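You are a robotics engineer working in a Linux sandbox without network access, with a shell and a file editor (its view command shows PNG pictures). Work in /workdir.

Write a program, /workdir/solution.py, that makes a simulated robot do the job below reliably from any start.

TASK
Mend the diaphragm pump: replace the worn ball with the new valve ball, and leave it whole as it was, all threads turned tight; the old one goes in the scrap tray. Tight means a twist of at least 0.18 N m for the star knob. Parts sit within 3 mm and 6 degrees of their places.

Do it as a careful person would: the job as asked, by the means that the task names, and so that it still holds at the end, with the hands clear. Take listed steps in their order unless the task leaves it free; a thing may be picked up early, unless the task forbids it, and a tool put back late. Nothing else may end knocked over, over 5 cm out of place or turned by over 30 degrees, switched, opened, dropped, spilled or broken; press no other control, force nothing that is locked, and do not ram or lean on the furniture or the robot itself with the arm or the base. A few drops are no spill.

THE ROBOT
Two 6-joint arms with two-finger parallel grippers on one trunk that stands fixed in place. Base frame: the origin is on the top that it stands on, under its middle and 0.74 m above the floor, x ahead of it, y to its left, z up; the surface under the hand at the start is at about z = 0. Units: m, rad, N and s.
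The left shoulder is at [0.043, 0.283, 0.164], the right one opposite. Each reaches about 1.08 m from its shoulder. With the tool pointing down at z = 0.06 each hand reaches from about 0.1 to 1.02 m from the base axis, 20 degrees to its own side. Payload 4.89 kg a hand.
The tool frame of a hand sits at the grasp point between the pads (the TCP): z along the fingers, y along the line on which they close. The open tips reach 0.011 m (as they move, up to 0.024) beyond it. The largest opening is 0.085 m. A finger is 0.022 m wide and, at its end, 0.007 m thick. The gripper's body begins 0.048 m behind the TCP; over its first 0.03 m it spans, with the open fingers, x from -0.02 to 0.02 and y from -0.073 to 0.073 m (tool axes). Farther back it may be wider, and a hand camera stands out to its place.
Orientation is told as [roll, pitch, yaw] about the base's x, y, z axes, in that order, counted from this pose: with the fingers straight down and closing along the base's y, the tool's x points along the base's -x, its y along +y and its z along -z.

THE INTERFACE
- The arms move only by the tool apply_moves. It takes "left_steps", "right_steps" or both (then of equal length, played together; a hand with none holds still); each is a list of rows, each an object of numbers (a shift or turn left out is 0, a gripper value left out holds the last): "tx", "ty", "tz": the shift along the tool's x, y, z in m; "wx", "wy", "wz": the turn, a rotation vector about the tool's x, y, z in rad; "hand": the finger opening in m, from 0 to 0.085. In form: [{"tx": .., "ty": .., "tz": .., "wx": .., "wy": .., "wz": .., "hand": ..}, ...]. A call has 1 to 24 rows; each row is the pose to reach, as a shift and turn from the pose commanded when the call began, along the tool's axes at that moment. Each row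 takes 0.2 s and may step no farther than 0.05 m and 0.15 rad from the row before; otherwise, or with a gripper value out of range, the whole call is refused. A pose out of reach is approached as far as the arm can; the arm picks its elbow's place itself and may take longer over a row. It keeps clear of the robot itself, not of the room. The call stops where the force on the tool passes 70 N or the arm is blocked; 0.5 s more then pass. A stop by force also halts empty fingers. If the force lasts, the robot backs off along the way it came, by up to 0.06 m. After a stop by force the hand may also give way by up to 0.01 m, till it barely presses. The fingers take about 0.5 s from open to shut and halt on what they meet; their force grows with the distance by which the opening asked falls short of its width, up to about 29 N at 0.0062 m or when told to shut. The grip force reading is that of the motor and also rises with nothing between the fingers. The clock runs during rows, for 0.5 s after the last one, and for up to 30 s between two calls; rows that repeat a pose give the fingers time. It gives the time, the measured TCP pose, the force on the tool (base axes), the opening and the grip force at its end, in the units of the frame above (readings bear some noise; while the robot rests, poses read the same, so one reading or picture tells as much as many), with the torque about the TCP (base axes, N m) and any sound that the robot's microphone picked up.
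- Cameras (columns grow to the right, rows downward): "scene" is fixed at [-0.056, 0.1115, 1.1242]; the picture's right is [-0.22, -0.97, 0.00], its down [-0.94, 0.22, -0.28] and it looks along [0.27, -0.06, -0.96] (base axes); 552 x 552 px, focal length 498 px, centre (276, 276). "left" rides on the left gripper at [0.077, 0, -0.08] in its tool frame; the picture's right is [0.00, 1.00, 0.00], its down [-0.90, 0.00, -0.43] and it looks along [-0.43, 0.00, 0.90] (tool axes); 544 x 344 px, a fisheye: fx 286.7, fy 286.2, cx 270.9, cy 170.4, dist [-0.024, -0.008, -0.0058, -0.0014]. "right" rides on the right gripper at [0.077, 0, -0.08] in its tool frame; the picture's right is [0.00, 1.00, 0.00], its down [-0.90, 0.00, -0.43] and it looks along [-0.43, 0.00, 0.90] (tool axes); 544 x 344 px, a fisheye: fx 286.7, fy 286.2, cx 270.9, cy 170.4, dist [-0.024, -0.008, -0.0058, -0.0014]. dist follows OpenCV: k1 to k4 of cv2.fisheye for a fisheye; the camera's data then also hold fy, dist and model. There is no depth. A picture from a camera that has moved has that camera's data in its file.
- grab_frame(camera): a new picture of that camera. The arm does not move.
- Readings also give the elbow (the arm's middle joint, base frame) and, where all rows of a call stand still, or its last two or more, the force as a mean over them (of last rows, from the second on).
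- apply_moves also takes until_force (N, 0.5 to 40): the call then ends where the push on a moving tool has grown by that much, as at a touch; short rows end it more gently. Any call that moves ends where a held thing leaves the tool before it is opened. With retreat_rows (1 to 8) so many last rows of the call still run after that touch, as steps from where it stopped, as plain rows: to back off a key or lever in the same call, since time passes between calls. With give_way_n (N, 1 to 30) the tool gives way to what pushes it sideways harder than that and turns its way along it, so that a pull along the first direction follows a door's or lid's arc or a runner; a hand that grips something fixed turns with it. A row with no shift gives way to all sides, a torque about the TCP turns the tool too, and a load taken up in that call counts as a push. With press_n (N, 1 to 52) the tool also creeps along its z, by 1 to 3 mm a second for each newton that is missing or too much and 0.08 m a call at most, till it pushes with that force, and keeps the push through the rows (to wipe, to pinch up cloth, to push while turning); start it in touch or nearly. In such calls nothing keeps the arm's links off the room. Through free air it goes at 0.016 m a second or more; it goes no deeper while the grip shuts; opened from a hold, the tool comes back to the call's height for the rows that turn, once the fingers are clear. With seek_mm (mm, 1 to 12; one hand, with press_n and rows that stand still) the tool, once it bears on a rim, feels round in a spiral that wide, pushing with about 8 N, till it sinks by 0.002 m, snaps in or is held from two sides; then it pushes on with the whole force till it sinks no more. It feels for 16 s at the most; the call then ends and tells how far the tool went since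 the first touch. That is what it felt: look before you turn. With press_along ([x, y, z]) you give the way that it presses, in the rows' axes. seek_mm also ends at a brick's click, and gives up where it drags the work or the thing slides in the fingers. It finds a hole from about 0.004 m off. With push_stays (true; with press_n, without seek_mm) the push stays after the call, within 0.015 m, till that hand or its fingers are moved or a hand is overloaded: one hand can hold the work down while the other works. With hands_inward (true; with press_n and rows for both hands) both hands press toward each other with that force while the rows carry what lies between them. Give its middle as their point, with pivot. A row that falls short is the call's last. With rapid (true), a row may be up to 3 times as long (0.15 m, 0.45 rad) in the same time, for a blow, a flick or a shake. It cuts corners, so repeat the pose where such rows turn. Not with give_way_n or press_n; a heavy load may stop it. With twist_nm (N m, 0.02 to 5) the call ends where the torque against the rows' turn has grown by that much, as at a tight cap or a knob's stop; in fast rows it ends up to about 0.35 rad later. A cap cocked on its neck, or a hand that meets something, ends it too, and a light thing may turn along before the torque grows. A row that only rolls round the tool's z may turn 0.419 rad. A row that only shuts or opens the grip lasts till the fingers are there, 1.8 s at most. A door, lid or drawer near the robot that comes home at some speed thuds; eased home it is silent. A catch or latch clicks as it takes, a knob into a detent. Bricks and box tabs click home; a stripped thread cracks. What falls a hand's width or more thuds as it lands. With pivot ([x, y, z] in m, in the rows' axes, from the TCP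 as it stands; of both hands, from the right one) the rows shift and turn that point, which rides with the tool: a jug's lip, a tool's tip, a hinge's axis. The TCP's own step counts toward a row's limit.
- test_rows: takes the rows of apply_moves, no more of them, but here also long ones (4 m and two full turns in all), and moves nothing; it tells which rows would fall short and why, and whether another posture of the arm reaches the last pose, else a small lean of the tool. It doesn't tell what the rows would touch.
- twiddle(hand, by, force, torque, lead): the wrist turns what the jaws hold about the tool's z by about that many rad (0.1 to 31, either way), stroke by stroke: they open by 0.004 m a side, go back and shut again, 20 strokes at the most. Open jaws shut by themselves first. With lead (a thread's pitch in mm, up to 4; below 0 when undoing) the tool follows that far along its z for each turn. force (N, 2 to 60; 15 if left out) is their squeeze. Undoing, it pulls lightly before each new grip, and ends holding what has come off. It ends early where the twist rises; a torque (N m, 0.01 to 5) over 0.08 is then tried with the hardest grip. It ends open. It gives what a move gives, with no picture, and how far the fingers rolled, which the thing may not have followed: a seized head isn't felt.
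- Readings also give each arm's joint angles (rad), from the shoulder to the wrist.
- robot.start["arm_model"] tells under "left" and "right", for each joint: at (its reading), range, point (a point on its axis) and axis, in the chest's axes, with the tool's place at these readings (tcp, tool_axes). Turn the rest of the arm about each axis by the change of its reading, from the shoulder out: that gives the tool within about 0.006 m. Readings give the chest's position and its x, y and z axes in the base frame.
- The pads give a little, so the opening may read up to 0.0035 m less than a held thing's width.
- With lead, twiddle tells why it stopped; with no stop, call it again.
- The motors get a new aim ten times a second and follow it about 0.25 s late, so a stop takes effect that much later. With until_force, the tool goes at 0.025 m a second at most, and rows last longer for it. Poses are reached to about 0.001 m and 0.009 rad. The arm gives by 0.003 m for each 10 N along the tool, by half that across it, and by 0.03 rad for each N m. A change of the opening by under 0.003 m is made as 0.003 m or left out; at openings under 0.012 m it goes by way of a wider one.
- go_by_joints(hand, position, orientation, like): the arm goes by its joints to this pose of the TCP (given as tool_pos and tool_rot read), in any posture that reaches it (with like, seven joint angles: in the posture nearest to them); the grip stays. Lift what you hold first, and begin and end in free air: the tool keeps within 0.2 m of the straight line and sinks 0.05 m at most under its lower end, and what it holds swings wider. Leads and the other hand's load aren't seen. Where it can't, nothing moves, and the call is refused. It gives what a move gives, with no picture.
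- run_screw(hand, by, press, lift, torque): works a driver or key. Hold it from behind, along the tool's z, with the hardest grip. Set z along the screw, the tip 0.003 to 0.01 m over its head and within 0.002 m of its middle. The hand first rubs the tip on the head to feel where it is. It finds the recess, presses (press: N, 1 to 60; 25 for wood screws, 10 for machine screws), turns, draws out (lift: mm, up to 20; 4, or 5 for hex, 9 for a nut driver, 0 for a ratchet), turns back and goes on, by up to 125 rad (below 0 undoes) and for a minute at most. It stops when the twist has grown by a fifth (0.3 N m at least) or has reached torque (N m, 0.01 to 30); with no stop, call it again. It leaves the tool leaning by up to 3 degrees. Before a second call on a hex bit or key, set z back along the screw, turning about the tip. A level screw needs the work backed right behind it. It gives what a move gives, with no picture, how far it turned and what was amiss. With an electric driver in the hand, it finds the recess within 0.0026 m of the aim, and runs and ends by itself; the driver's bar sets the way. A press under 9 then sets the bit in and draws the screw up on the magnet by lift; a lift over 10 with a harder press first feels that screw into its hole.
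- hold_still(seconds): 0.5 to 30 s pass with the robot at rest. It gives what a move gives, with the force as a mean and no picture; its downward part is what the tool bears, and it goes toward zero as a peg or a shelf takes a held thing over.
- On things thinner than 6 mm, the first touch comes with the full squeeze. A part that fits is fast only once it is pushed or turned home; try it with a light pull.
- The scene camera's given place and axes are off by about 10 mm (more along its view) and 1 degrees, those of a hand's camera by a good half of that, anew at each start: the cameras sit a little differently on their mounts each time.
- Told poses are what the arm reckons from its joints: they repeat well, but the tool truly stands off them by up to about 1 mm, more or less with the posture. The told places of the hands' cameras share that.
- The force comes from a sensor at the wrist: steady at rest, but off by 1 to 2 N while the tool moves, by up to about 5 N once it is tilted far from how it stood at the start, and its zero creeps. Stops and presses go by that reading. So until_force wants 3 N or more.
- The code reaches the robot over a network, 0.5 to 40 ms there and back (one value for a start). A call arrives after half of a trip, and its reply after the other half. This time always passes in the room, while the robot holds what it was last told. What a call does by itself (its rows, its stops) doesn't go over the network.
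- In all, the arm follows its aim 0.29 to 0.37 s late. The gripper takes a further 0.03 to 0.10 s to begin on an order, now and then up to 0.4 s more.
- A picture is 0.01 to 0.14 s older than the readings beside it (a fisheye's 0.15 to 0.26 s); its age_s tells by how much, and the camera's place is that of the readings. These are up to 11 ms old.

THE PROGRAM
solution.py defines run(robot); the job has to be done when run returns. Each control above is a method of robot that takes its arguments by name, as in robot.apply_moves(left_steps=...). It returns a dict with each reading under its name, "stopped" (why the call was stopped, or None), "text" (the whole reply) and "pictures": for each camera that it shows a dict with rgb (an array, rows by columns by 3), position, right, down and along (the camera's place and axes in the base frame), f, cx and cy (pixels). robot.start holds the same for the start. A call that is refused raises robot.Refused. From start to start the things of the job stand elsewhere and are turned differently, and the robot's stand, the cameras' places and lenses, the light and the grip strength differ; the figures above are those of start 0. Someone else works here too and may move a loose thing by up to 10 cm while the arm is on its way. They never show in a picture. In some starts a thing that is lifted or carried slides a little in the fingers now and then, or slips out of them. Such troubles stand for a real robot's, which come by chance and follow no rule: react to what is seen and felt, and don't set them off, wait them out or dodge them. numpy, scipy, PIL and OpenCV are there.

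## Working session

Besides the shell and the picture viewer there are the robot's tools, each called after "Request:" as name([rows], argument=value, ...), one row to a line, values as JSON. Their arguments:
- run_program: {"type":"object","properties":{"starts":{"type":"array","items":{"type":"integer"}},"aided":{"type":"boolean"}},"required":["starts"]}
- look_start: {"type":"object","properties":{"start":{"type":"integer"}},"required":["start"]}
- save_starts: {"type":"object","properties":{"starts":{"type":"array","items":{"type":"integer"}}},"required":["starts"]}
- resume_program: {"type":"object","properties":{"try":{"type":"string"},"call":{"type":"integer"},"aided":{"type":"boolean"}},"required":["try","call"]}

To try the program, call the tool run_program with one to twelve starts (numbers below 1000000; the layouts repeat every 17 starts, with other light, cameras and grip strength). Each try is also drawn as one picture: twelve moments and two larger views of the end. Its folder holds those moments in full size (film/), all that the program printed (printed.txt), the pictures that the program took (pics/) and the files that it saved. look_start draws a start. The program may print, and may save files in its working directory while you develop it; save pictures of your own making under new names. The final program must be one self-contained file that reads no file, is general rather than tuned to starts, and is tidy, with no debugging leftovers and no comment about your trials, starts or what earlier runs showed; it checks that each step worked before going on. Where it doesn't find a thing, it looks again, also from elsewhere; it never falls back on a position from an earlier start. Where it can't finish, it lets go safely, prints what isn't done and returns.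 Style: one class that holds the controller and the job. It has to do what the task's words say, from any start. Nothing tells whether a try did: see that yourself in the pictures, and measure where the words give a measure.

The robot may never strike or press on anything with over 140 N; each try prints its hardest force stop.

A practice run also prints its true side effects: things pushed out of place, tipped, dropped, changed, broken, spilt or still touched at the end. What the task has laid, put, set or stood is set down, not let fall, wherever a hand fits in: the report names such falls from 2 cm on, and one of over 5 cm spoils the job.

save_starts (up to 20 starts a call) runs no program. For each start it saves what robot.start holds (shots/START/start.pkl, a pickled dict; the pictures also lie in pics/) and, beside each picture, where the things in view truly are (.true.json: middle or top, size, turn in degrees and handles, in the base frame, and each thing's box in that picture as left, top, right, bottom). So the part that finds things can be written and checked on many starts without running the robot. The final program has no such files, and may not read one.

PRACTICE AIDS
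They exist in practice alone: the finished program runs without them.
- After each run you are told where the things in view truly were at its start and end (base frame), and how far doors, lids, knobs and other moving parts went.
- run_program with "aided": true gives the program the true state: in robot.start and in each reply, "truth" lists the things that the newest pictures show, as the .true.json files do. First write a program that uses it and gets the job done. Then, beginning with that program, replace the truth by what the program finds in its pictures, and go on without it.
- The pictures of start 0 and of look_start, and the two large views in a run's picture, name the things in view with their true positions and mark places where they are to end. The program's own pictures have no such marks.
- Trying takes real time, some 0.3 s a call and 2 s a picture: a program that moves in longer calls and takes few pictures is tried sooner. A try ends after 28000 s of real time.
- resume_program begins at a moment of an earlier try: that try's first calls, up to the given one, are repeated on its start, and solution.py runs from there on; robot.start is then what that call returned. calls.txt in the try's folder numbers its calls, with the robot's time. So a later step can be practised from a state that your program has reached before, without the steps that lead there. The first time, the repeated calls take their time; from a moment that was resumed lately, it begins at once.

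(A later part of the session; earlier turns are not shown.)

View /workdir/runs/051_start293/film.png

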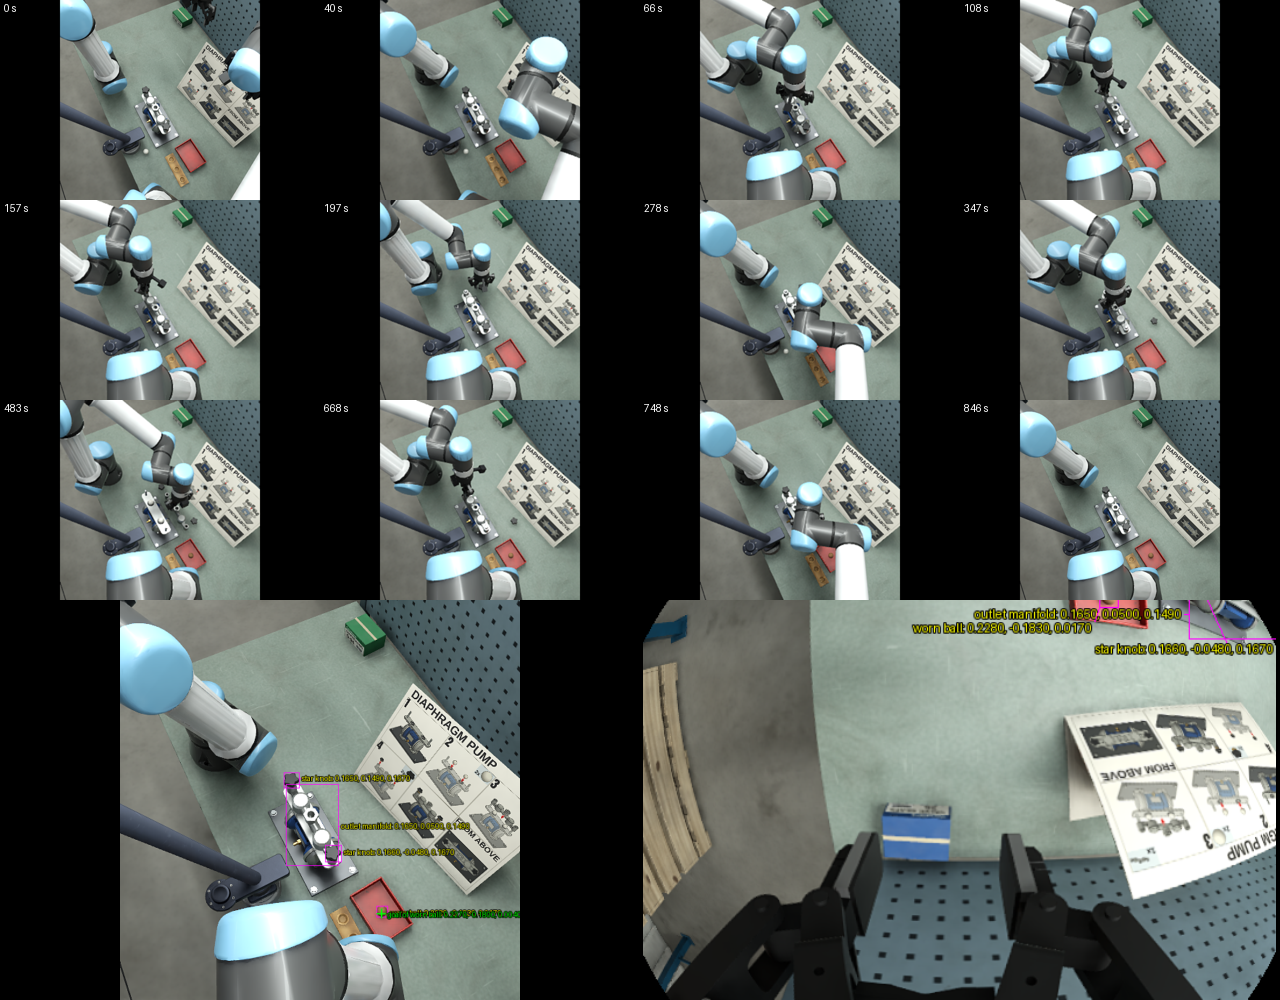

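```bash
cd /workdir && sed -n 1,420p solution.py
```

```text
"""Mend the diaphragm pump: open it, swap the worn ball for the new one, close it and tighten it.

Parts are found by fitting their outlines to the hand cameras' pictures, which are first calibrated on the pump.
Hand poses are (x, y, z, yaw, tilt); places of things are 4 x 4 transforms in the base frame.
"""
import contextlib
import itertools
import time
from types import SimpleNamespace

import cv2
import numpy as np
from scipy.spatial import ConvexHull

SIDE, OTHER = {'left': 1, 'right': -1}, {'left': 'right', 'right': 'left'}
AHEAD = {hand: np.exp(-0.42j * side) for hand, side in SIDE.items()}    # where an arm points, its base joint at zero
FLIP = np.diag([-1., 1., -1., 1.])      # hand frame (z up the wrist, camera at -x) <-> tool frame
TURN = 2 * np.pi
NOTCH = TURN / 10                       # the jaws meet a five-lobed knob alike every 36 degrees
TILTS = np.radians(range(-45, 56, 5))   # how the hand can lean close to the bench
HOVER = 0.06                            # how far the hand stands back from a part to look at it
PATIENCE = 6000                         # s of moving and of computing, after which the job is given up
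SAG = 0.28                              # the share of its lean that the manifold, lifted lying, loses by its weight
TIGHT = 0.3                             # N m; the task asks for 0.18 at least
CELL, MAP = 0.003, 481                  # maps of the bench: the side of a cell, and the cells to a side
ASIDE, FAR_ASIDE = (0.42, 0.42, 0.42, 0, 0), (-0.19, 0.667, 0.42, 2.3, 0)   # where the left hand waits

# How far a guess may be off, in m along and rad about the axes.
FLAT, LOOSE = (0.01, 0.01, 0, 0, 0, 0.3), (0.01, 0.01, 0.006, 0.15, 0.15, 0.3)
ON_STUD, PUSHED = (0.0005, 0.0005, 0.003, 0, 0, 0.3), (0.02, 0.02, 0, 0, 0, 0.3)
MOUNT_SLACK = (0.006, 0.006, 0.006, 0.012, 0.012, 0.012)

# The pump's frame lies on the bench under its middle, with y along its length.
DECK, SLEEVE_TOP, STUD_TOP, SEAT_LEVEL = 0.122, 0.156, 0.165, 0.133
STUD, SEAT, PITCH, BALL = 0.098, 0.05, 0.0015, 0.0125
PLATE, TRAY_FLOOR, REST_FLOOR = 0.01, 0.004, 0.0075

KIND = {'pump': 'pump', 'manifold': 'manifold', 'first knob': 'knob', 'second knob': 'knob',
        'new ball': 'ball', 'worn ball': 'ball', 'sound ball': 'ball', 'tray': 'tray', 'rest': 'rest',
        'leaflet': 'leaflet', 'stand': 'stand', 'wall': 'wall', 'guard': 'hand', 'room for the manifold': 'manifold'}
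COLOUR = {'pump': 'solid', 'manifold': 'grey', 'first knob': 'dark', 'second knob': 'dark', 'new ball': 'white',
          'worn ball': 'brown', 'sound ball': 'white', 'tray': 'red', 'rest': 'brown', 'leaflet': 'solid'}
GOOD_FIT = {'pump': 0.6, 'manifold': 0.45, 'knob': 0.7, 'ball': 0.7, 'tray': 0.5, 'rest': 0.5, 'leaflet': 0.4}
FAIR_FIT = 0.4
KNOBS = {'first knob': 1, 'second knob': -1}
MOVABLE = ('tray', 'rest', 'manifold', *KNOBS, 'new ball', 'worn ball', 'sound ball')


# -------------------------------------------------------------------- geometry

def rigid(shift=(0, 0, 0), turn=(0, 0, 0)):
    """The transform of a shift and a rotation vector."""
    matrix = np.eye(4)
    matrix[:3, :3] = cv2.Rodrigues(np.array(turn, float))[0]
    matrix[:3, 3] = shift
    return matrix


def frame(x=0., y=0., z=0., yaw=0., tilt=0.):
    """The transform of a pose: a place, a yaw, and a tilt about the turned y axis."""
    c, s, ct, st = np.cos(yaw), np.sin(yaw), np.cos(tilt), np.sin(tilt)
    return np.array([[c * ct, -s, c * st, x], [s * ct, c, s * st, y], [-st, 0, ct, z], [0, 0, 0, 1]])


def pose_of(matrix, yaw_near=0.):
    """The inverse of frame(), with the yaw counted so that it lies within half a turn of yaw_near."""
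    yaw = np.arctan2(-matrix[0, 1], matrix[1, 1])
    yaw += TURN * np.round((yaw_near - yaw) / TURN)
    return np.r_[matrix[:3, 3], yaw, np.arctan2(-matrix[2, 0], matrix[2, 2])]


def turn_of(matrix):
    """The rotation vector of a transform."""
    return cv2.Rodrigues(np.ascontiguousarray(matrix[:3, :3]))[0].ravel()


def carry(matrix, points):
    return points @ matrix[:3, :3].T + matrix[:3, 3]


def apart(one, other):
    """The distance between two places."""
    return np.linalg.norm(one[:3, 3] - other[:3, 3])


def upright(place):
    return place[2, 2] > 0.98


def backed(pose, distance):
    """The pose drawn back along the fingers."""
    return np.r_[carry(frame(*pose), np.array([0, 0, distance])), pose[3:]]


def line(start, goal, step, turn=0.12):
    """Evenly spaced poses from start (left out) to goal."""
    change = goal - start
    count = int(np.ceil(max(np.linalg.norm(change[:3]) / step, np.linalg.norm(change[3:]) / turn) - 1e-6))
    return [start + change * (i + 1) / count for i in range(count)]


def ring(radius, z, count=16, x=0., y=0., phase=0.):
    angle = phase + np.arange(count) * TURN / count
    return np.c_[x + radius * np.cos(angle), y + radius * np.sin(angle), np.full(count, z)]


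def lathe(*profile, **ring_options):
    """The corners of a round block with this profile of (radius, z)."""
    return np.concatenate([ring(radius, z, **ring_options) for radius, z in profile])


def drum(radius, low, high, **ring_options):
    return lathe((radius, low), (radius, high), **ring_options)


def box(half_x, half_y, low, high, x=0., y=0.):
    return np.array([[x + i * half_x, y + j * half_y, z] for i in (-1, 1) for j in (-1, 1) for z in (low, high)])


def laid(points, z):
    """A round block laid down with its axis along y at the height z."""
    return points[:, [0, 2, 1]] + [0, 0, z]


def both_ends(*blocks):
    return [block * [1, end, 1] for block in blocks for end in (-1, 1)]


# Each kind of thing as convex blocks in its own frame: y runs along it, and but for a ball it stands on z = 0.
SHAPE = {
    'pump': [box(0.065, 0.125, 0, PLATE), box(0.022, 0.078, PLATE, 0.03), box(0.03, 0.034, 0.036, 0.095),
             box(0.053, 0.006, 0.04, 0.052), box(0.02, 0.07, 0.1, 0.116),
             np.concatenate(both_ends(*[drum(0.014, 0.115, DECK, x=x, y=STUD, count=12) for x in (-0.009, 0.009)])),
             *both_ends(laid(lathe((0.03, 0.034), (0.046, 0.047), (0.046, 0.057), (0.028, 0.075)), 0.066),
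                        drum(0.004, DECK, STUD_TOP, y=STUD, count=6),
                        *[drum(0.009, PLATE, 0.016, x=x, y=0.112, count=6) for x in (-0.052, 0.052)])],
    'manifold': [drum(0.0173, 0.042, 0.054, count=6, phase=TURN / 12), drum(0.0108, 0.025, 0.042, count=12),
                 laid(drum(0.01, -SEAT, SEAT, count=12), 0.0225),
                 *both_ends(drum(0.012, 0, 0.034, y=STUD), box(0.008, 0.015, 0.001, 0.014, y=0.078),
                            lathe((0.0212, 0), (0.0212, 0.031), (0.0185, 0.035), y=SEAT))],
    'knob': [drum(0.0085, 0, 0.0124, count=10), drum(0.0133, 0.0124, 0.022, count=10),
             *[carry(frame(yaw=2 * k * NOTCH), np.r_[drum(0.0044, 0.0124, 0.022, x=0.0126, count=12),
                                                     box(0.001, 0.008, 0.0124, 0.022, x=0.008)]) for k in range(5)]],
    'ball': [1.01 * BALL * lathe(*[(np.cos(a), np.sin(a)) for a in np.linspace(-1.5, 1.5, 11)], count=20)],
    'tray': [box(0.045, 0.065, 0, TRAY_FLOOR), *both_ends(box(0.045, 0.0025, 0, 0.028, y=0.0625)),
             box(0.0025, 0.065, 0, 0.028, x=0.0425), box(0.0025, 0.065, 0, 0.028, x=-0.0425)],
    'rest': [box(0.022, 0.075, 0, 0.012)],
    'leaflet': [box(0.0965, 0.21, 0, 0.003),
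                np.r_[box(0.002, 0.21, 0, 0.001, x=-0.0945), box(0.002, 0.21, 0.264, 0.265, x=0.045)],
                np.r_[box(0.09, 0.14, 0, 0.001), box(0.002, 0.14, 0.2, 0.201, x=0.015)]],
    'stand': [drum(0.052, 0, 0.09, count=12), box(0.087, 0.032, 0.08, 0.115, x=-0.015),
              np.r_[box(0.025, 0.025, 0.1, 0.101), box(0.025, 0.025, 0.6, 0.601, x=-0.17)],
              *both_ends(drum(0.08, 0, 0.12, x=0.06, y=0.42, count=8))],
    'wall': [box(0.1, 1, 0, 1.5, x=0.09), box(0.06, 1, 0, 0.12, x=-0.06)],     # with what is stored along it
    'hand': [box(0.011, 0.052, -0.011, 0.02), box(0.02, 0.075, 0.02, 0.08), drum(0.045, 0.08, 0.25, count=8),
             box(0.03, 0.025, 0.07, 0.12, x=-0.073)],
}
BULK = {**SHAPE, 'knob': [drum(0.018, 0, 0.022, count=10)], 'ball': [drum(0.013, -BALL, BALL, count=8)],
        'leaflet': [np.concatenate(SHAPE['leaflet'])]}
MIDDLE = {kind: np.concatenate(blocks).mean(axis=0) * [0, 0, 1] for kind, blocks in SHAPE.items()}
PLANES = {kind: [np.unique(np.round(ConvexHull(block).equations, 5), axis=0) for block in blocks]
          for kind, blocks in BULK.items()}

# The ways that a thing can lie on the bench, as (tilt, the yaws to try it at), in degrees.
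RESTS = {'knob': [(0, (0, 24, 48)), (180, (0, 24, 48)), *[(tilt, range(0, 360, 30)) for tilt in (50, -58, -90)]],
         'manifold': [(0, (0,)), (50, (0, 180)), (90, (0, 180)), (130, (0, 180)), (180, (0,))],
         'leaflet': [(0, (0, 180))]}

# How a part is held. Its holds are frames with y along the line of the jaws, for when it stands and when it lies;
# they come to be `depth` beyond the TCP. Where those are out of reach, the jaws close at one of the `rough` yaws on or
# near its `middle`, or else on one of its `ends` to drag it. They open to `opening` round the part, and read within
# `widths` on it when it sits straight.
GRIP = {
    'knob': SimpleNamespace(standing=[frame(z=0.017, yaw=2 * k * NOTCH) for k in range(5)],
                            lying=[frame(z=0.017, yaw=2 * k * NOTCH) @ frame(x=0.004) for k in range(5)],
                            rough=range(0, 180, 15), middle=(0, 0, 0.014), ends=[],
                            depth=0.012, opening=0.047, widths=(0.029, 0.038), symmetry=10),
    'manifold': SimpleNamespace(standing=[frame(z=0.044, yaw=TURN / 4)], lying=[frame(x=0.004, z=0.051)],
                                rough=[90], middle=(0, 0, 0.033),
                                ends=[(0, y, 0.017) for y in (-SEAT, SEAT, -STUD, STUD)],
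                                depth=0.012, opening=0.056, widths=(0.026, 0.037), symmetry=2),
    'ball': SimpleNamespace(standing=[frame(yaw=k * TURN / 48) for k in range(24)], lying=[],
                            rough=range(0, 180, 15), middle=(0, 0, 0), ends=[],
                            depth=0.018, opening=0.039, widths=(0.018, 0.028), symmetry=24),
}


def lowest(kind, place):
    return min(carry(place, block)[:, 2].min() for block in SHAPE[kind])


def resting(kind):
    """The ways that a thing can lie on the bench, as places with its middle over the origin."""
    turns = [frame(yaw=np.radians(yaw), tilt=np.radians(tilt))
             for tilt, yaws in RESTS.get(kind, [(0, (0,))]) for yaw in yaws]
    return [rigid([*-carry(turn, MIDDLE[kind])[:2], -lowest(kind, turn)]) @ turn for turn in turns]


def cell_of(points, size=MAP):
    return np.round(points / CELL + size // 2).astype(np.int32)


def footprint(kind, place, size):
    """A map of size x size cells, centred on the origin, that marks what lies under the thing."""
    marks = np.zeros((size, size), np.uint8)
    for block in SHAPE[kind]:
        cv2.fillConvexPoly(marks, cv2.convexHull(cell_of(carry(place, block)[:, 1::-1], size)), 1)
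    return marks


def fingertip(opening):
    return -np.interp(opening, [0.025, 0.05, 0.085], [0.024, 0.021, 0.011])


def finger_blocks(opening):
    half, tip = opening / 2, fingertip(opening)
    return both_ends(box(0.011, 0.004, tip, tip + 0.04, y=half + 0.004),
                     np.r_[box(0.02, 0.016, tip + 0.04, tip + 0.041, y=half + 0.017),
                           box(0.02, 0.035, 0.07, 0.071, y=0.04)])


def hand_spheres(opening):
    """Spheres (x, y, z, radius) in the hand frame that outline the gripper and its camera."""
    half, tip = opening / 2, fingertip(opening)
    edge = np.array([[0.011, half, tip], [0.011, half + 0.007, tip], [0.011, half + 0.009, 0],
                     [0.02, half + 0.033, 0.02], [0.02, 0.07, 0.06], [0.02, 0.067, 0.08]])
    edge = np.concatenate([edge[:1]] + [np.linspace(a, b, 4)[1:] for a, b in zip(edge, edge[1:])])
    skin = np.concatenate([edge * [i, j, 1] for i in (-1, 0, 1) for j in (-1, 1)] + [ring(0.038, 0.085, 8)])
    bodies = [[0, 0, z, 0.04] for z in (0.115, 0.15, 0.19)] + [[x, 0, 0.096, 0.023] for x in (-0.08, -0.065, 0.037)]
    return np.r_[np.c_[skin, np.zeros(len(skin))], bodies]


def placed(spheres, poses):
    """The hand's spheres at all these poses."""
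    return np.concatenate([np.c_[carry(frame(*pose), spheres[:, :3]), spheres[:, 3]] for pose in poses])


def gap(spheres, obstacles):
    """The least distance between the spheres and the obstacles; -1 if a sphere dips into the bench."""
    planes, firsts = obstacles
    if (spheres[:, 2] - spheres[:, 3]).min() < -0.001:
        return -1.
    outside = np.maximum.reduceat(planes[:, :3] @ spheres[:, :3].T + planes[:, 3:], firsts)
    return (outside - spheres[:, 3]).min()


# -------------------------------------------------------------------- pictures

def ramp(values, low, high):
    return np.clip((values - low) / (high - low), 0, 1)


def tones(rgb):
    """For each pixel the logarithms of its warmth (red over blue), tint (purple over green) and lightness."""
    log = np.log(cv2.GaussianBlur(rgb.astype(np.float32), (0, 0), 0.9) + 8)
    return log @ np.array([[1, 0, -1], [0.5, -1, 0.5], [1 / 3, 1 / 3, 1 / 3]], np.float32).T


def colour_maps(tone):
    """How much each pixel shows of each colour, given its tones counted from the bench's; solid is all but bench."""
    warm, tint, light = np.moveaxis(tone, -1, 0)
    solid = np.maximum(ramp(tint, 0.008, 0.048), ramp(np.abs(warm), 0.1, 0.3))
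    bench_near = cv2.dilate(np.exp(light) * (1 - solid), np.ones((7, 7))) + 1e-3
    solid = np.maximum(solid, ramp(np.exp(light) / bench_near, 0.9, 0.2))
    red = ramp(tint, 0.2, 0.38)
    grey = solid * ramp(np.abs(warm), 0.35, 0.2) * (1 - red)
    return {'solid': solid, 'grey': grey, 'white': grey * ramp(light, -0.8, -0.25), 'red': red,
            'dark': solid * ramp(light, 0, -0.6) * (1 - red), 'brown': ramp(warm, 0.2, 0.45) * (1 - red),
            'brass': ramp(warm + 0.4 * light, 0.1, 0.3) * (1 - red), 'shade': ramp(light, 0.8, -2.2)}


def masked(view, pixels):
    """The view with NaN in its colour maps at these pixels."""
    maps = {colour: np.where(pixels, np.nan, shares).astype(np.float32) for colour, shares in view.maps.items()}
    return SimpleNamespace(**{**vars(view), 'maps': maps})


def lens(view, points):
    """The pixels at which points, given in the camera's axes, appear."""
    radius = np.hypot(points[..., 0], points[..., 1]) + 1e-9
    angle = np.minimum(np.arctan2(radius, points[..., 2]), 1.4)
    bent = angle * np.polyval(np.r_[view.dist[::-1], 1], angle ** 2)
    return (points[..., :2] * (bent / radius)[..., None] * view.focal + view.centre).astype(np.float32)


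def sample(image, pixels):
    """The image at a table of pixels; NaN outside it."""
    return cv2.remap(image, pixels, None, cv2.INTER_LINEAR, borderValue=(np.nan,) * 4)


def mean_seen(values, axis=None):
    """The mean over what isn't NaN; 0 where all is."""
    return np.nansum(values, axis=axis) / np.maximum((~np.isnan(values)).sum(axis=axis), 1)


def rim(block, spacing=0.01):
    """Points along the outline of a convex block, given in the camera's axes, and the outward directions there."""
    flat = block[:, :2] / np.maximum(block[:, 2:], 0.01)
    corners = block[cv2.convexHull(flat.astype(np.float32), returnPoints=False)[:, 0]]
    sides = np.roll(corners, -1, 0) - corners
    outward = np.cross(sides, corners)
    size = np.linalg.norm(outward, axis=1) + 1e-12
    run = np.r_[0, np.cumsum(size / (corners ** 2).sum(axis=1))]
    stations = np.linspace(0, run[-1], 3 + int(run[-1] / spacing), endpoint=False)
    side, share = np.divmod(np.interp(stations, run, np.arange(len(run))), 1)
    side = side.astype(int)
    return corners[side] + sides[side] * share[:, None], (outward / size[:, None])[side]


def silhouette(view, rims):
    marks = np.zeros(view.size, np.float32)
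    for points, _ in rims:
        cv2.fillPoly(marks, [np.round(lens(view, points) * 8).astype(np.int32)], 1, shift=3)
    return marks


def edges(view, blocks, colour, reach):
    """Search the picture up to reach pixels across the outline of blocks that are given in the camera's axes.

    For each visible point of the outline this gives the point, its outward direction in pixels a metre, how many
    pixels farther out the best edge lies, that edge's strength, and how solid and how coloured it is just inside.
    Last comes the share of the outline that lies in the picture.
    """
    rims = [rim(block) for block in blocks]
    points, outward = map(np.concatenate, zip(*rims))
    pixel = np.linalg.norm(points, axis=1, keepdims=True) / view.focal[0]
    middle = reach + 3
    steps = np.arange(-middle, middle + 1)
    across = lens(view, points[:, None] + (outward * pixel)[:, None] * steps[:, None])
    solid, coloured, shade = profiles = np.array([sample(view.maps[key], across) for key in ('solid', colour, 'shade')])
    visible = sample(silhouette(view, rims), across[:, middle + 2:middle + 4]).max(axis=1) < 0.3
    visible &= ~np.isnan(solid[:, middle - 3:middle + 4]).any(axis=1)
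    of_solid, of_colour, of_shade = np.nan_to_num(
        profiles[..., :-4] + profiles[..., 1:-3] - profiles[..., 3:-1] - profiles[..., 4:]) / 2.4
    before_other_things = 0.5 * np.tanh(15 * np.abs(of_shade)) * np.nan_to_num(solid[:, 4:])
    drop = np.max([of_solid, of_colour, (of_solid + of_colour) * 0.6, before_other_things], axis=0)
    best = (drop[:, 1:-1] - 0.3 * np.abs(steps[3:-3]) / reach).argmax(axis=1) + 1
    before, peak, after = (drop[np.arange(len(best)), best + k] for k in (-1, 0, 1))
    miss = best - reach - 1 + np.clip((after - before) / np.maximum(2 * (2 * peak - before - after), 1e-3), -1, 1)
    found = points, outward / pixel, miss, peak * (peak > 0.25), solid[:, middle - 3], coloured[:, middle - 3]
    return *(values[visible] for values in found), np.mean(~np.isnan(solid[:, middle]))


class PumpMender:
    """Holds the arms' controller, the eyes and the job."""

    def __init__(self, robot):
        self.robot = robot
        self.now, self.began = robot.start, time.process_time()
        self.arms = {hand: {key: np.array(value, float) for key, value in robot.start['arm_model'][hand].items()}
                     for hand in SIDE}
        self.aim = {hand: self.measured(hand) for hand in SIDE}      # what the arm was last told, as a transform
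        self.at = {hand: self.measured_pose(hand) for hand in SIDE}  # the same as a pose
        self.hand = 'right'                                          # the hand at work; the other one waits aside
        self.cramped = False                                         # whether the other one has to wait far aside
        self.trail = {hand: [] for hand in SIDE}                     # the poses from which a hand has set out so far
        self.held = None                                             # the name of what the working hand holds
        self.in_hand = np.eye(4)                                     # where that sits, in the hand frame
        self.fallen = None                                           # a part that slipped out and wasn't taken up yet
        self.balked = []                                             # poses at which the jaws did not get a part
        self.vouched = np.eye(4)                                     # a place that two searches have agreed on
        self.hitches = 0                                             # how often an arm was stopped on its way
        self.where = {'stand': np.eye(4)}                            # the places of all known things
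        self.pump_for = {}                                           # the pump's place as each arm reckons it
        self.mount = {hand: np.eye(4) for hand in SIDE}              # corrections to the cameras' told places
        self.bench_tone = {}                                         # the bench's colour in each camera
        self.bench = self.bare = np.zeros((MAP, MAP), np.uint8)      # maps of the bench, and of where it is bare
        self.shunned = np.zeros((MAP, MAP), np.uint8)                # a map of where it proved bad to put a part

    # ---------------------------------------------------------------- readings and rows

    def call(self, control, **arguments):
        """Use one of the robot's controls; give the reason why it didn't run to its end, or None."""
        self.now = getattr(self.robot, control)(**arguments)
        return self.now['stopped'] or ('out of reach' if 'hand out of reach' in self.now['text'] else None)

    def mind_the_time(self):
        if self.now['clock'] + time.process_time() - self.began > PATIENCE:
            raise RuntimeError('it takes too long')

    def read(self, name, hand=None):
        return np.array(self.now[f'{hand or self.hand}_{name}'], float)

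    def measured(self, hand):
        roll, pitch, yaw = self.read('tool_rot', hand)
        return frame(*self.read('tool_pos', hand), yaw, pitch) @ rigid(turn=(roll, 0, 0))

    def measured_pose(self, hand):
        joints = self.read('joint angles', hand)
        return pose_of(self.measured(hand), SIDE[hand] * (joints[6] - joints[0]))

    def holds(self, name):
        least, most = GRIP[KIND[name]].widths
        return least < self.read('gripper_width') < most

    def book(self, pose, aim=None, free=False):
        """Book the pose that a move was sent to, and raise InterruptedError if the held part has slipped out.

        The readings correct the booking in free air, and replace it when they are far from it.
        """
        aim = frame(*pose) if aim is None else aim
        miss = np.linalg.inv(aim) @ self.measured(self.hand)
        if np.linalg.norm(miss[:3, 3]) > 0.004 or np.linalg.norm(turn_of(miss)) > 0.03:
            pose, aim = self.measured_pose(self.hand), aim @ miss
        elif free:
            aim = aim @ rigid(miss[:3, 3] * 0.75, turn_of(miss) * 0.3)
        self.at[self.hand], self.aim[self.hand] = np.array(pose), aim
        if self.held and self.read('gripper_width') < 0.006:
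            raise InterruptedError(f'the {self.held} slipped out')

    def rows(self, poses):
        start = np.linalg.inv(self.aim[self.hand] @ FLIP)
        steps = [start @ frame(*pose) @ FLIP for pose in poses]
        return [dict(zip(('tx', 'ty', 'tz', 'wx', 'wy', 'wz'), map(float, np.r_[step[:3, 3], turn_of(step)])))
                for step in steps]

    def send(self, rows, **limits):
        return self.call('apply_moves', **{self.hand + '_steps': rows}, **limits)

    def follow(self, poses, free=True):
```

```bash
cd /workdir && sed -n 215,400p runs/051_start293/calls.txt | awk '{printf "%s %s %s | ", $1,$2,$4} NR%6==0{print ""}'; echo; ls runs/051_start293/pics | grep png | wc -l; ls runs/051_start293/pics | grep png | tr '\n' ' '; cat dev/mk.sh; ls src dev
```

```text
215 327.6 apply_moves | 216 329.2 apply_moves | 217 330.2 hold_still | 218 330.2 grab_frame | 219 330.6 test_rows | 220 335.2 apply_moves | 
221 337.8 apply_moves | 222 338.8 apply_moves | 223 339.0 test_rows | 224 343.4 apply_moves | 225 344.4 hold_still | 226 344.4 grab_frame | 
227 345.7 apply_moves | 228 346.4 apply_moves | 229 347.2 apply_moves | 230 350.6 apply_moves | 231 351.4 apply_moves | 232 352.6 apply_moves | 
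233 354.4 apply_moves | 234 354.9 test_rows | 235 358.9 apply_moves | 236 360.1 apply_moves | 237 364.5 apply_moves | 238 365.5 apply_moves | 
239 367.1 apply_moves | 240 368.1 hold_still | 241 368.1 grab_frame | 242 368.3 test_rows | 243 372.9 apply_moves | 244 373.9 hold_still | 
245 373.9 grab_frame | 246 374.0 test_rows | 247 378.2 apply_moves | 248 379.2 hold_still | 249 379.2 grab_frame | 250 379.4 test_rows | 
251 383.6 apply_moves | 252 384.6 hold_still | 253 384.6 grab_frame | 254 385.1 test_rows | 255 389.2 apply_moves | 256 390.2 apply_moves | 
257 391.7 test_rows | 258 396.3 apply_moves | 259 397.1 apply_moves | 260 398.1 hold_still | 261 398.1 grab_frame | 262 399.3 apply_moves | 
263 402.3 apply_moves | 264 403.3 apply_moves | 265 404.3 apply_moves | 266 404.9 test_rows | 267 409.5 apply_moves | 268 411.7 apply_moves | 
269 412.7 hold_still | 270 412.7 grab_frame | 271 413.9 apply_moves | 272 414.7 apply_moves | 273 419.0 apply_moves | 274 420.0 apply_moves | 
275 421.8 apply_moves | 276 422.8 hold_still | 277 422.8 grab_frame | 278 424.3 test_rows | 279 428.9 apply_moves | 280 431.3 apply_moves | 
281 432.3 hold_still | 282 432.3 grab_frame | 283 433.6 apply_moves | 284 436.6 apply_moves | 285 437.6 apply_moves | 286 438.5 apply_moves | 
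287 439.1 test_rows | 288 443.7 apply_moves | 289 444.5 apply_moves | 290 445.3 apply_moves | 291 449.5 apply_moves | 292 450.4 apply_moves | 
293 452.0 apply_moves | 294 453.1 hold_still | 295 453.1 grab_frame | 296 453.3 test_rows | 297 457.9 apply_moves | 298 459.7 apply_moves | 
299 459.9 test_rows | 300 464.1 apply_moves | 301 465.1 hold_still | 302 465.1 grab_frame | 303 465.2 test_rows | 304 469.4 apply_moves | 
305 470.4 hold_still | 306 470.4 grab_frame | 307 470.6 test_rows | 308 474.7 apply_moves | 309 475.8 hold_still | 310 475.8 grab_frame | 
311 476.1 test_rows | 312 480.7 apply_moves | 313 481.7 hold_still | 314 481.7 grab_frame | 315 483.0 apply_moves | 316 483.8 apply_moves | 
317 484.6 apply_moves | 318 488.0 apply_moves | 319 488.8 apply_moves | 320 490.1 apply_moves | 321 491.3 apply_moves | 322 491.6 test_rows | 
323 496.2 apply_moves | 324 496.3 test_rows | 325 500.3 apply_moves | 326 501.3 hold_still | 327 501.3 grab_frame | 328 501.5 test_rows | 
329 505.6 apply_moves | 330 506.7 hold_still | 331 506.7 grab_frame | 332 506.8 test_rows | 333 511.0 apply_moves | 334 512.0 hold_still | 
335 512.0 grab_frame | 336 518.7 test_rows | 337 520.1 apply_moves | 338 521.1 hold_still | 339 521.1 grab_frame | 340 521.2 test_rows | 
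341 525.4 apply_moves | 342 526.4 hold_still | 343 526.4 grab_frame | 344 526.6 test_rows | 345 530.8 apply_moves | 346 531.8 hold_still | 
347 531.8 grab_frame | 348 538.8 test_rows | 349 540.2 apply_moves | 350 541.2 hold_still | 351 541.2 grab_frame | 352 541.4 test_rows | 
353 545.6 apply_moves | 354 546.6 hold_still | 355 546.6 grab_frame | 356 546.7 test_rows | 357 550.9 apply_moves | 358 551.9 hold_still | 
359 551.9 grab_frame | 360 553.3 apply_moves | 361 553.5 test_rows | 362 556.3 apply_moves | 363 557.3 hold_still | 364 557.3 grab_frame | 
365 558.5 apply_moves | 366 561.9 apply_moves | 367 562.7 apply_moves | 368 563.9 apply_moves | 369 565.9 apply_moves | 370 566.0 test_rows | 
371 570.2 apply_moves | 372 571.0 apply_moves | 373 576.4 apply_moves | 374 580.6 apply_moves | 375 581.6 apply_moves | 376 583.2 apply_moves | 
377 584.2 hold_still | 378 584.2 grab_frame | 379 584.4 test_rows | 380 585.6 apply_moves | 381 586.4 apply_moves | 382 591.2 apply_moves | 
383 592.6 apply_moves | 384 593.8 apply_moves | 385 594.6 test_rows | 386 597.2 apply_moves | 387 598.2 hold_still | 388 598.2 grab_frame | 
389 599.5 apply_moves | 390 602.5 apply_moves | 391 604.0 apply_moves | 392 605.0 apply_moves | 393 605.2 test_rows | 394 609.8 apply_moves | 
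395 610.8 apply_moves | 396 610.8 test_rows | 397 610.8 test_rows | 398 610.8 test_rows | 399 610.9 test_rows | 400 610.9 test_rows | 

51
000_left.png 000_right.png 000_scene.png 007_left.png 012_left.png 016_left.png 025_right.png 029_right.png 034_right.png 039_right.png 044_right.png 049_right.png 058_left.png 063_left.png 068_left.png 074_left.png 155_left.png 163_right.png 253_right.png 261_left.png 278_left.png 282_left.png 286_left.png 290_left.png 299_right.png 309_right.png 316_right.png 321_right.png 335_right.png 343_left.png 347_left.png 351_left.png 355_left.png 369_left.png 373_left.png 378_left.png 382_left.png 386_left.png 390_left.png 395_left.png 399_left.png 403_left.png 408_left.png 423_left.png 433_left.png 561_left.png 569_right.png 681_right.png 685_right.png 690_right.png 694_right.png #!/bin/sh
# mk.sh [aid] : build solution.py (with the logging subclass if "aid") and dev/sol.py
cd /workdir
cat src/a_head.py src/b_vision.py src/c_motion.py src/d_sight.py src/e_job.py > dev/sol.py
if [ "$1" = aid ]; then cat dev/sol.py src/x_aid.py > solution.py; fi
if [ "$1" = final ]; then cp dev/sol.py solution.py; fi
if [ "$1" = drop ]; then cat dev/sol.py src/x_aid.py src/y_drop.py > solution.py; echo "$2" >> solution.py; fi
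dev:
base.py
cal.pkl
cam.py
chroma.py
core0.py
data.py
e1.py
e10.py
e2.py
e3.py
e4.py
e5.py
e6.py
e7.py
e8.py
e9.py
ed.py
ev.sh
exp236.py
fake.py
final_032.py
final_037.py
final_v8.py
final_v9.py
lg.sh
mk.sh
mos.py
o1.py
o2.py
o3.py
o4.py
o5.py
o6.py
o7.py
off.py
p1.py
p2.py
p3.py
p4.py
p5.py
p6.py
p7.py
pr.sh
q1.py
q1.sh
q2.py
q3.py
q4.py
q4.sh
q5.py
q6.py
q7.py
q8.py
r1.py
res236.py
s1.py
s2.py
s3.py
s4.py
s4.sh
s5.py
s6.py
shapes0.py
sm.sh
sol.py
st.sh
state236.pkl
t1.py
t2.py
t3.py
t4.py
t5.py
t6.py
u1.py
u2.py

src:
a_head.py
b_vision.py
c_motion.py
d_sight.py
e_job.py
x_aid.py
y_drop.py
z_stat.py
```

```bash
cd /workdir && sed -n 420,800p solution.py
```

```text
    def follow(self, poses, free=True):
        """Run through the poses; tell whether the hand got to the last one."""
        for first in range(0, len(poses), 20):
            batch = poses[first:first + 20]
            rows = self.rows(batch)
            parts = min(5, 1 + int(np.linalg.norm([rows[0][key] for key in ('wx', 'wy', 'wz')]) / 0.14))
            lead_in = [{key: value * part / parts for key, value in rows[0].items()} for part in range(1, parts)]
            stopped = self.send(lead_in + rows)
            self.book(batch[-1], free=free and not stopped)
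            if np.linalg.norm(self.at[self.hand] - batch[-1]) > (0.005 if stopped else 0.04):
                return False
        return True

    def slide(self, goal, step=0.012, free=True):
        return self.follow(line(self.at[self.hand], goal, step) or [goal], free)

    def settle(self, goal):
        """Go to a near pose and trim out what the joints' friction leaves of a sideways miss."""
        for _ in range(3):
            self.slide(goal)
            if np.linalg.norm(self.read('tool_pos')[:2] - goal[:2]) < 0.0006:
                break

    def feel(self, goal, force=3, step=0.0015):
        """Go straight toward goal until something is touched; give the way that was left, or None without a touch."""
        start = self.at[self.hand]
        poses = line(start, goal, step)
        for first in range(0, len(poses), 24):
            batch = poses[first:first + 24]
            if self.send(self.rows(batch), until_force=force):
                way = goal[:3] - start[:3]
                share = (self.read('tool_pos') - start[:3]) @ way / (way @ way)
                self.book(start + (goal - start) * share)
                return (1 - share) * np.linalg.norm(way)
            self.book(batch[-1])
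        return None

    def spin(self, angle, lead=0., **limits):
        """Roll the hand about its fingers (clockwise from above is positive), following a thread of pitch lead."""
        count = max(1, int(np.ceil(abs(angle) / 0.41)))
        turns = angle * np.arange(1, count + 1) / count
        stopped = self.send([{'wz': float(a), 'tz': float(a * lead / TURN)} for a in turns], **limits)
        if stopped or 'press_n' in limits:
            now = self.measured_pose(self.hand)
            angle, sink = self.at[self.hand][3] - now[3], self.at[self.hand][2] - now[2]
        else:
            sink = angle * lead / TURN
        self.book(self.at[self.hand] - [0, 0, sink, angle, 0], self.aim[self.hand] @ frame(z=-sink, yaw=-angle),
                  free=not (lead or limits or stopped))
        return stopped

    def jaws(self, opening):
        self.send([{'hand': float(opening)}])

    # ---------------------------------------------------------------- planning

    def ray(self, pose):
        """Where a pose lies from the working arm's base, as a complex number that is real straight ahead of the arm."""
        return complex(*(pose[:2] - self.arms[self.hand]['point'][0][:2])) / AHEAD[self.hand]

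    def posture(self, pose, joints=None):
        """Joint angles and joint places that put the hand at pose, or None where the arm can't."""
        arm, goal = self.arms[self.hand], frame(*pose) @ FLIP
        chest = np.array(self.robot.start['chest position'])
        joints = np.r_[-SIDE[self.hand] * np.angle(self.ray(pose)), arm['at'][1:]] if joints is None else joints.copy()
        joints[6] = joints[0] + SIDE[self.hand] * pose[3]
        for _ in range(25):
            chain, points, axes = rigid(chest), [], []
            for point, axis, angle in zip(arm['point'], arm['axis'], joints - arm['at']):
                points.append(carry(chain, point))
                axes.append(chain[:3, :3] @ axis)
                link = rigid(turn=axis * angle)
                link[:3, 3] = point - link[:3, :3] @ point
                chain = chain @ link
            tcp = carry(chain, arm['tcp'])
            miss = np.r_[goal[:3, 3] - tcp, turn_of(goal[:3, :3] @ (chain[:3, :3] @ arm['tool_axes'].T).T)]
            if np.linalg.norm(miss) < 0.002:
                low, high = arm['range'].T
                inside = (joints > low + 0.05) & (joints < high - 0.05) | (low == high)
                return (joints, np.array(points)) if inside.all() else None
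            jacobian = np.r_[np.cross(axes, tcp - np.array(points)).T, np.transpose(axes)]
            change = jacobian.T @ np.linalg.solve(jacobian @ jacobian.T + 1e-5 * np.eye(6), miss)
            joints += change * min(1, 0.5 / np.abs(change).max())
        return None

    def from_base(self, hand, points):
        """How far points lie from the axis of this arm's base."""
        return np.linalg.norm(points[..., :2] - self.arms[hand]['point'][0][:2], axis=-1)

    def obstacles(self, without=None):
        """The planes of all known things' blocks, and the index of each block's first plane."""
        blocks = [planes @ np.linalg.inv(place) for name, place in self.where.items()
                  if name not in (self.held, without) for planes in PLANES[KIND[name]]]
        return np.concatenate(blocks), np.cumsum([0] + [len(planes) for planes in blocks[:-1]])

    def arm_fits(self, poses, obstacles):
        """Whether the arm can take these poses with its elbow, forearm and wrist clear of all things."""
        joints = None
        for pose in poses:
            posture = self.posture(pose, joints)
            if posture is None:
                return False
            joints, points = posture
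            bends = np.r_[[points[3] + points[1] - points[0]], points[3:6], [backed(pose, 0.242)[:3]]]
            links = np.concatenate([np.linspace(a, b, 5) for a, b in zip(bends, bends[1:])])
            if gap(np.c_[links, np.full(len(links), 0.06)], obstacles) < 0.005:
                return False
        return True

    def routes(self, goal, margin=0.015):
        """The corner poses of clear ways to goal: back along the fingers, across by a point between, and in again.

        The hand changes level at that point, so that a load goes as low as it can. It keeps the margin from all
        things, or as much of it as a tight spot at either end allows.
        """
        start, obstacles = self.at[self.hand], self.obstacles()
        spheres = hand_spheres(float(self.read('gripper_width')))
        if self.held:
            load = carry(self.in_hand, np.concatenate(BULK[KIND[self.held]])[::3])
            spheres = np.r_[spheres, np.c_[load, np.zeros(len(load))]]

        def room_at(*poses):
            return gap(placed(spheres, poses), obstacles)

        def clear(a, b):
            return room_at(a, *self.leg(a, b, 0.015)) >= margin

        def levels(end):
            stops = [backed(end, back) for back in np.arange(0, 0.5, 0.0125)]
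            rooms = [room_at(stop) for stop in stops if stop[2] < max(0.47, end[2] + 0.001)]
            least = min(margin, rooms[0] - 0.002, max(0, min(rooms[:5]) - 0.002))
            rooms = list(itertools.takewhile(lambda room: room >= least, rooms))
            return stops[:len(rooms):2], max(rooms[:20:2])

        def crossing(stops, via, floor):
            legs = ([stop, np.r_[via[:2], stop[2], via[3:]]] for stop in stops if stop[2] >= floor)
            return next((leg for leg in legs if clear(*leg)), None)

        def effort(way):
            corners = np.array([start] + way)[:, :3]
            return np.linalg.norm(np.diff(corners, axis=0), axis=1) @ (1 + (3 if self.held else -0.5) * corners[1:, 2])

        if room_at(goal) < 0:
            return
        (rise, room_there), (descent, room_back) = levels(start), levels(goal)
        margin = np.clip(min(room_there, room_back) - 0.002, 0.003, margin)
        bow = [start] + self.leg(start, np.r_[goal[:2], start[2], goal[3:]], 0.01)
        for radius, floor in itertools.product((0, 0.08, 0.16), (0, 0.3)):
            ways = []
            for share, detour in itertools.product((0, 0.25, 0.5, 0.75, 1) if radius == 0 else (0.5,),
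                                                   ring(radius, 0, 8 if radius else 1)):
                via = bow[round(share * (len(bow) - 1))] + np.r_[detour, 0, 0]
                there, back = crossing(rise, via, floor), crossing(descent, via, floor)
                if there and back and clear(there[1], back[1]):
                    ways.append(there + back[::-1] + [goal])
            yield from (way for way in sorted(ways, key=effort) if self.arm_fits(self.along(way, 0.05, 0.4), obstacles))

    def leg(self, start, goal, step, turn=0.12):
        """Poses from start (left out) to goal: in a bow round the arm's base if they are level, else straight."""
        if abs(goal[2] - start[2]) > 1e-6:
            return line(start, goal, step, turn)
        base, rays = complex(*self.arms[self.hand]['point'][0][:2]), (self.ray(start), self.ray(goal))
        reach = max(map(abs, rays))
        ends = [np.r_[abs(ray), reach * np.angle(ray), pose[2:]] for ray, pose in zip(rays, (start, goal))]
        polar = line(*ends, step, turn)
        spots = [base + AHEAD[self.hand] * pose[0] * np.exp(1j * pose[1] / reach) for pose in polar]
        return [np.r_[spot.real, spot.imag, pose[2:]] for spot, pose in zip(spots, polar)]

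    def along(self, way, step, turn=0.12):
        return [pose for a, b in zip([self.at[self.hand]] + way, way) for pose in self.leg(a, b, step, turn)]

    def shortfall(self, way):
        """Ask the robot whether its arm can go this way, clear of the robot itself; give its objection, or None."""
        rows, keys = self.rows(self.along(way, 0.2, 0.8)[-24:] or way), ('wx', 'wy', 'wz')
        for before, row in zip(rows, rows[1:]):     # count the turn on past half a turn
            last, turn = np.array([before[key] for key in keys]), np.array([row[key] for key in keys])
            other = turn * (1 - TURN / max(np.linalg.norm(turn), 1e-9))
            if np.linalg.norm(other - last) < np.linalg.norm(turn - last):
                row.update(zip(keys, map(float, other)))
        text = self.robot.test_rows(**{self.hand + '_steps': rows})['text']
        return text if 'fall short' in text else None

    def venture(self, poses):
        """Follow the poses; where the arm doesn't get through, come back the same way."""
        passed = [self.at[self.hand]] + poses
        if self.follow(poses):
            return True
        self.hitches += 1
        reached = np.argmin(np.linalg.norm((passed - self.at[self.hand]) * [1, 1, 1, 0.1, 0.1], axis=1))
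        self.follow(self.along(passed[:max(reached, 1)][::-1], 0.04))
        if self.hitches > 6:
            raise RuntimeError('the arms keep being stopped on their way')
        return False

    def travel(self, goal, then=()):
        """Go to goal by a clear way, if the poses then can be reached from there; tell whether that worked."""
        if self.posture(goal) is None:
            return False
        near = np.linalg.norm(goal - self.at[self.hand]) < 0.015
        for way in [[goal]] if near else itertools.islice(self.routes(goal), 30):
            objection = self.shortfall(way + list(then))
            if not objection:
                self.trail[self.hand].append(self.at[self.hand])
                return self.venture(self.along(way, 0.015 if self.held else 0.04))
            if 'no clear posture' in objection:
                break
        return False

    def withdraw(self):
        """Bring the working hand up and aside, out of the other's way; if need be, by the poses that it came by."""
        near, far = np.multiply([ASIDE, FAR_ASIDE], [1, SIDE[self.hand], 1, SIDE[self.hand], 1])
        earlier = iter(self.trail[self.hand][::-1])
        while not (self.cramped and self.travel(far) or self.travel(near)):
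            if not any(map(self.travel, earlier)):
                raise RuntimeError(f'the {self.hand} hand finds no way aside')
        self.trail[self.hand] = []

    def use(self, hand, guarded=False):
        """Make this hand the working one, and take the pump to be where its arm reckons it.

        The other hand goes aside, or else stays where it is as a guard.
        """
        if hand != self.hand:
            if guarded:
                self.where['guard'] = self.aim[self.hand]
            else:
                self.withdraw()
                self.where.pop('guard', None)
            self.hand = hand
            if hand in self.pump_for:
                self.move_pump(self.pump_for[hand])

    def relieve_guard(self):
        """Take the guard off. A part that has fallen against it is nudged inward and let down gently."""
        if 'guard' in self.where and not self.held:
            self.use(OTHER[self.hand])
            if self.fallen:
                post, outward = self.at[self.hand], np.r_[self.brink()[:3, 0], 0, 0]
                self.feel(post - 0.025 * outward, force=8, step=0.003)
                self.slide(post + 0.04 * outward, 0.003)

    def move_pump(self, place):
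        shift = place @ np.linalg.inv(self.where['pump'])
        for name in [name for name in self.where if name == 'pump' or self.on_top(name)]:
            self.where[name] = shift @ self.where[name]

    def on_pump(self, y, z):
        return self.where['pump'] @ frame(y=y, z=z)

    def on_top(self, name):
        return self.where[name][2, 3] > DECK - 0.02

    def taken(self, name, place):
        """Whether another thing that could pass for this one is known to be at the place."""
        kind = KIND[name]
        alike = ('ball', 'knob') if kind == 'ball' else (kind,)
        return any(np.linalg.norm(carry(known, MIDDLE[KIND[other]]) - carry(place, MIDDLE[kind])) < 0.02
                   for other, known in self.where.items() if other != name and KIND[other] in alike)

    def hands_for(self, *places):
        """The hands that may work at these places: the one that holds something, else both, the nearer one first."""
        if self.held:
            return [self.hand]
        middle = np.mean([place[1, 3] for place in places])
        return sorted(SIDE, key=lambda hand: -SIDE[hand] * middle - 0.005 * (hand == self.hand))

    def workable(self, name, options):
        """Of (cost, pose) options for the hand at a part, poses that are clear and differ enough, the best first."""
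        spheres = hand_spheres(GRIP[KIND[name]].opening)
        obstacles, with_part = self.obstacles(without=name), self.obstacles()
        options = sorted(options, key=lambda option: option[0])
        offered = [] if self.held else list(self.balked)
        for first in range(0, len(options), 400):
            ranked = []
            for cost, pose in options[first:first + 400]:
                swept = placed(spheres, [backed(pose, back) for back in np.linspace(0, HOVER, 4)])
                room = min(gap(swept, obstacles), np.sign(gap(swept, with_part)))
                cost += max(0, 0.28 - self.from_base(self.hand, backed(pose, 0.242))) - min(room, 0.025)
                ranked += [(cost + 0.001 * abs(yaw - self.at[self.hand][3]), np.r_[pose[:3], yaw, pose[4]])
                           for yaw in (pose[3] + np.pi) % TURN + np.array([-3, -1, 1]) * np.pi
                           if room > 0.002 and abs(yaw) < 4.5]
            for _, pose in sorted(ranked, key=lambda option: option[0]):
                if all((np.abs(pose - other) > [0.01, 0.01, 0.01, 0.35, 0.15]).any() for other in offered):
                    if self.arm_fits([pose, backed(pose, HOVER)], obstacles):
                        offered.append(pose)
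                        yield pose

    def hover(self, name, options, hands, height=HOVER):
        """Bring the first hand that can over the best of options(); give its working pose, or None."""
        opening = GRIP[KIND[name]].opening
        for hand in hands:
            self.use(hand)
            if not self.held and abs(self.read('gripper_width') - opening) > 0.003:
                self.jaws(opening)
            for pose in itertools.islice(self.workable(name, options()), 60):
                if self.travel(backed(pose, height), then=[backed(pose, -0.006)]):
                    return pose
        return None

    # ---------------------------------------------------------------- seeing

    def look(self):
        """A view from the working hand: its camera, and colour maps that are NaN where they tell nothing."""
        self.mind_the_time()
        self.call('hold_still', seconds=0.5)
        picture = self.robot.grab_frame(camera=self.hand)['pictures'][self.hand]
        left, _, right = np.linalg.svd(np.transpose([picture['right'], picture['down'], picture['along']]))
        view = SimpleNamespace(hand=self.hand, eye=rigid(picture['position']), size=picture['rgb'].shape[:2],
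                               focal=np.array([picture['f'], picture['fy']]), dist=np.array(picture['dist']),
                               centre=np.array([picture['cx'], picture['cy']]))
        view.eye[:3, :3] = left @ right
        tone = tones(picture['rgb'])
        view.maps = colour_maps(tone - self.tone_of_bench(view, tone))
        return masked(view, self.hidden(view))

    def covered(self, view, blocks):
        """The pixels that these blocks cover."""
        return silhouette(view, [rim(carry(self.to_camera(view), block)) for block in blocks]) > 0

    def hidden(self, view):
        """The pixels that tell nothing: the lens's border, and the fingers with their load."""
        blocks = finger_blocks(float(self.read('gripper_width')))
        if self.held:
            blocks += [carry(self.in_hand, block) for block in BULK[KIND[self.held]]]
        marks = self.covered(view, [carry(self.measured(self.hand), block) for block in blocks])
        marks = cv2.dilate(marks.astype(np.uint8), np.ones((11, 11))) > 0
        from_centre = np.linalg.norm(np.moveaxis(np.indices(view.size), 0, -1) - view.centre[::-1], axis=-1)
        return marks | (from_centre > view.focal[0])

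    def past_leaflet(self, view):
        """The view without the leaflet, whose drawings could pass for the parts."""
        if 'leaflet' not in self.where:
            return view
        leaflet = self.covered(view, [carry(self.where['leaflet'], block) for block in SHAPE['leaflet']])
        in_front = self.covered(view, [carry(self.where['pump'], box(0.025, 0.12, DECK, 0.18))])
        return masked(view, leaflet & ~in_front)

    def follow_leaflet(self, views):
        """Book the leaflet anew if the views show that it has been pushed."""
        place = self.where['leaflet']
        fits = [self.fit(views, 'leaflet', place @ frame(x=x), PUSHED, (20, 12, 6, 3, 2)) for x in (0, 0.03, 0.06)]
        best = max(fits, key=lambda fit: fit.quality)
        if best.quality >= GOOD_FIT['leaflet'] and apart(best.place, place) > 0.008:
            self.where['leaflet'] = best.place
            self.bare |= footprint('leaflet', place, MAP) & self.bench

    def tone_of_bench(self, view, tone):
        """The bench's tones in a picture. A camera's first picture tells them by the greener half of what is below."""
        if view.hand not in self.bench_tone:
            below = np.array([ring(radius, 0, 60, *view.eye[:2, 3]) for radius in np.arange(0.02, 0.3, 0.01)])
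            pixels = sample(tone, lens(view, carry(self.to_camera(view), below))).reshape(-1, 3)
            self.bench_tone[view.hand] = np.median(pixels[pixels[:, 1] < np.nanpercentile(pixels[:, 1], 40)], axis=0)
        bench, pixels = self.bench_tone[view.hand], tone[::4, ::4].reshape(-1, 3)
        pixels = pixels[pixels[:, 2] > np.median(pixels[:, 2]) - 0.3]
        for _ in range(3):
            alike = (np.abs(pixels - bench)[:, :2] < [0.06, 0.02]).all(axis=1)
            if alike.sum() > 200:
                bench = np.median(pixels[alike], axis=0)
        return bench

    def to_camera(self, view, mount=None):
        return np.linalg.inv(view.eye @ (mount or self.mount)[view.hand])

    def probe(self, views, colour, points):
        """How much of the colour each view shows at a table of points; NaN where it doesn't see them."""
        return np.array([sample(view.maps[colour], lens(view, carry(self.to_camera(view), points))) for view in views])

    def plan(self, views, colour, z):
        """The views redrawn as maps of the level z."""
        x, y = (np.indices((MAP, MAP)) - MAP // 2) * CELL
        return self.probe(views, colour, np.dstack([x, y, np.full_like(x, z)]))

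    def map_bench(self, views):
        """Mark where any view shows bare bench; the bench as a whole is the hull of its largest bare stretch."""
        bare = (np.fmin.reduce(self.plan(views, 'solid', 0)) < 0.25).astype(np.uint8)
        self.bare = cv2.morphologyEx(bare, cv2.MORPH_OPEN, np.ones((3, 3)))
        stretches, _ = cv2.findContours(cv2.morphologyEx(bare, cv2.MORPH_OPEN, np.ones((13, 13))),
                                        cv2.RETR_EXTERNAL, cv2.CHAIN_APPROX_SIMPLE)
        if not stretches:
            raise RuntimeError('the cameras do not show the bench')
        self.bench = cv2.fillConvexPoly(np.zeros_like(bare), cv2.convexHull(max(stretches, key=cv2.contourArea)), 1)
```

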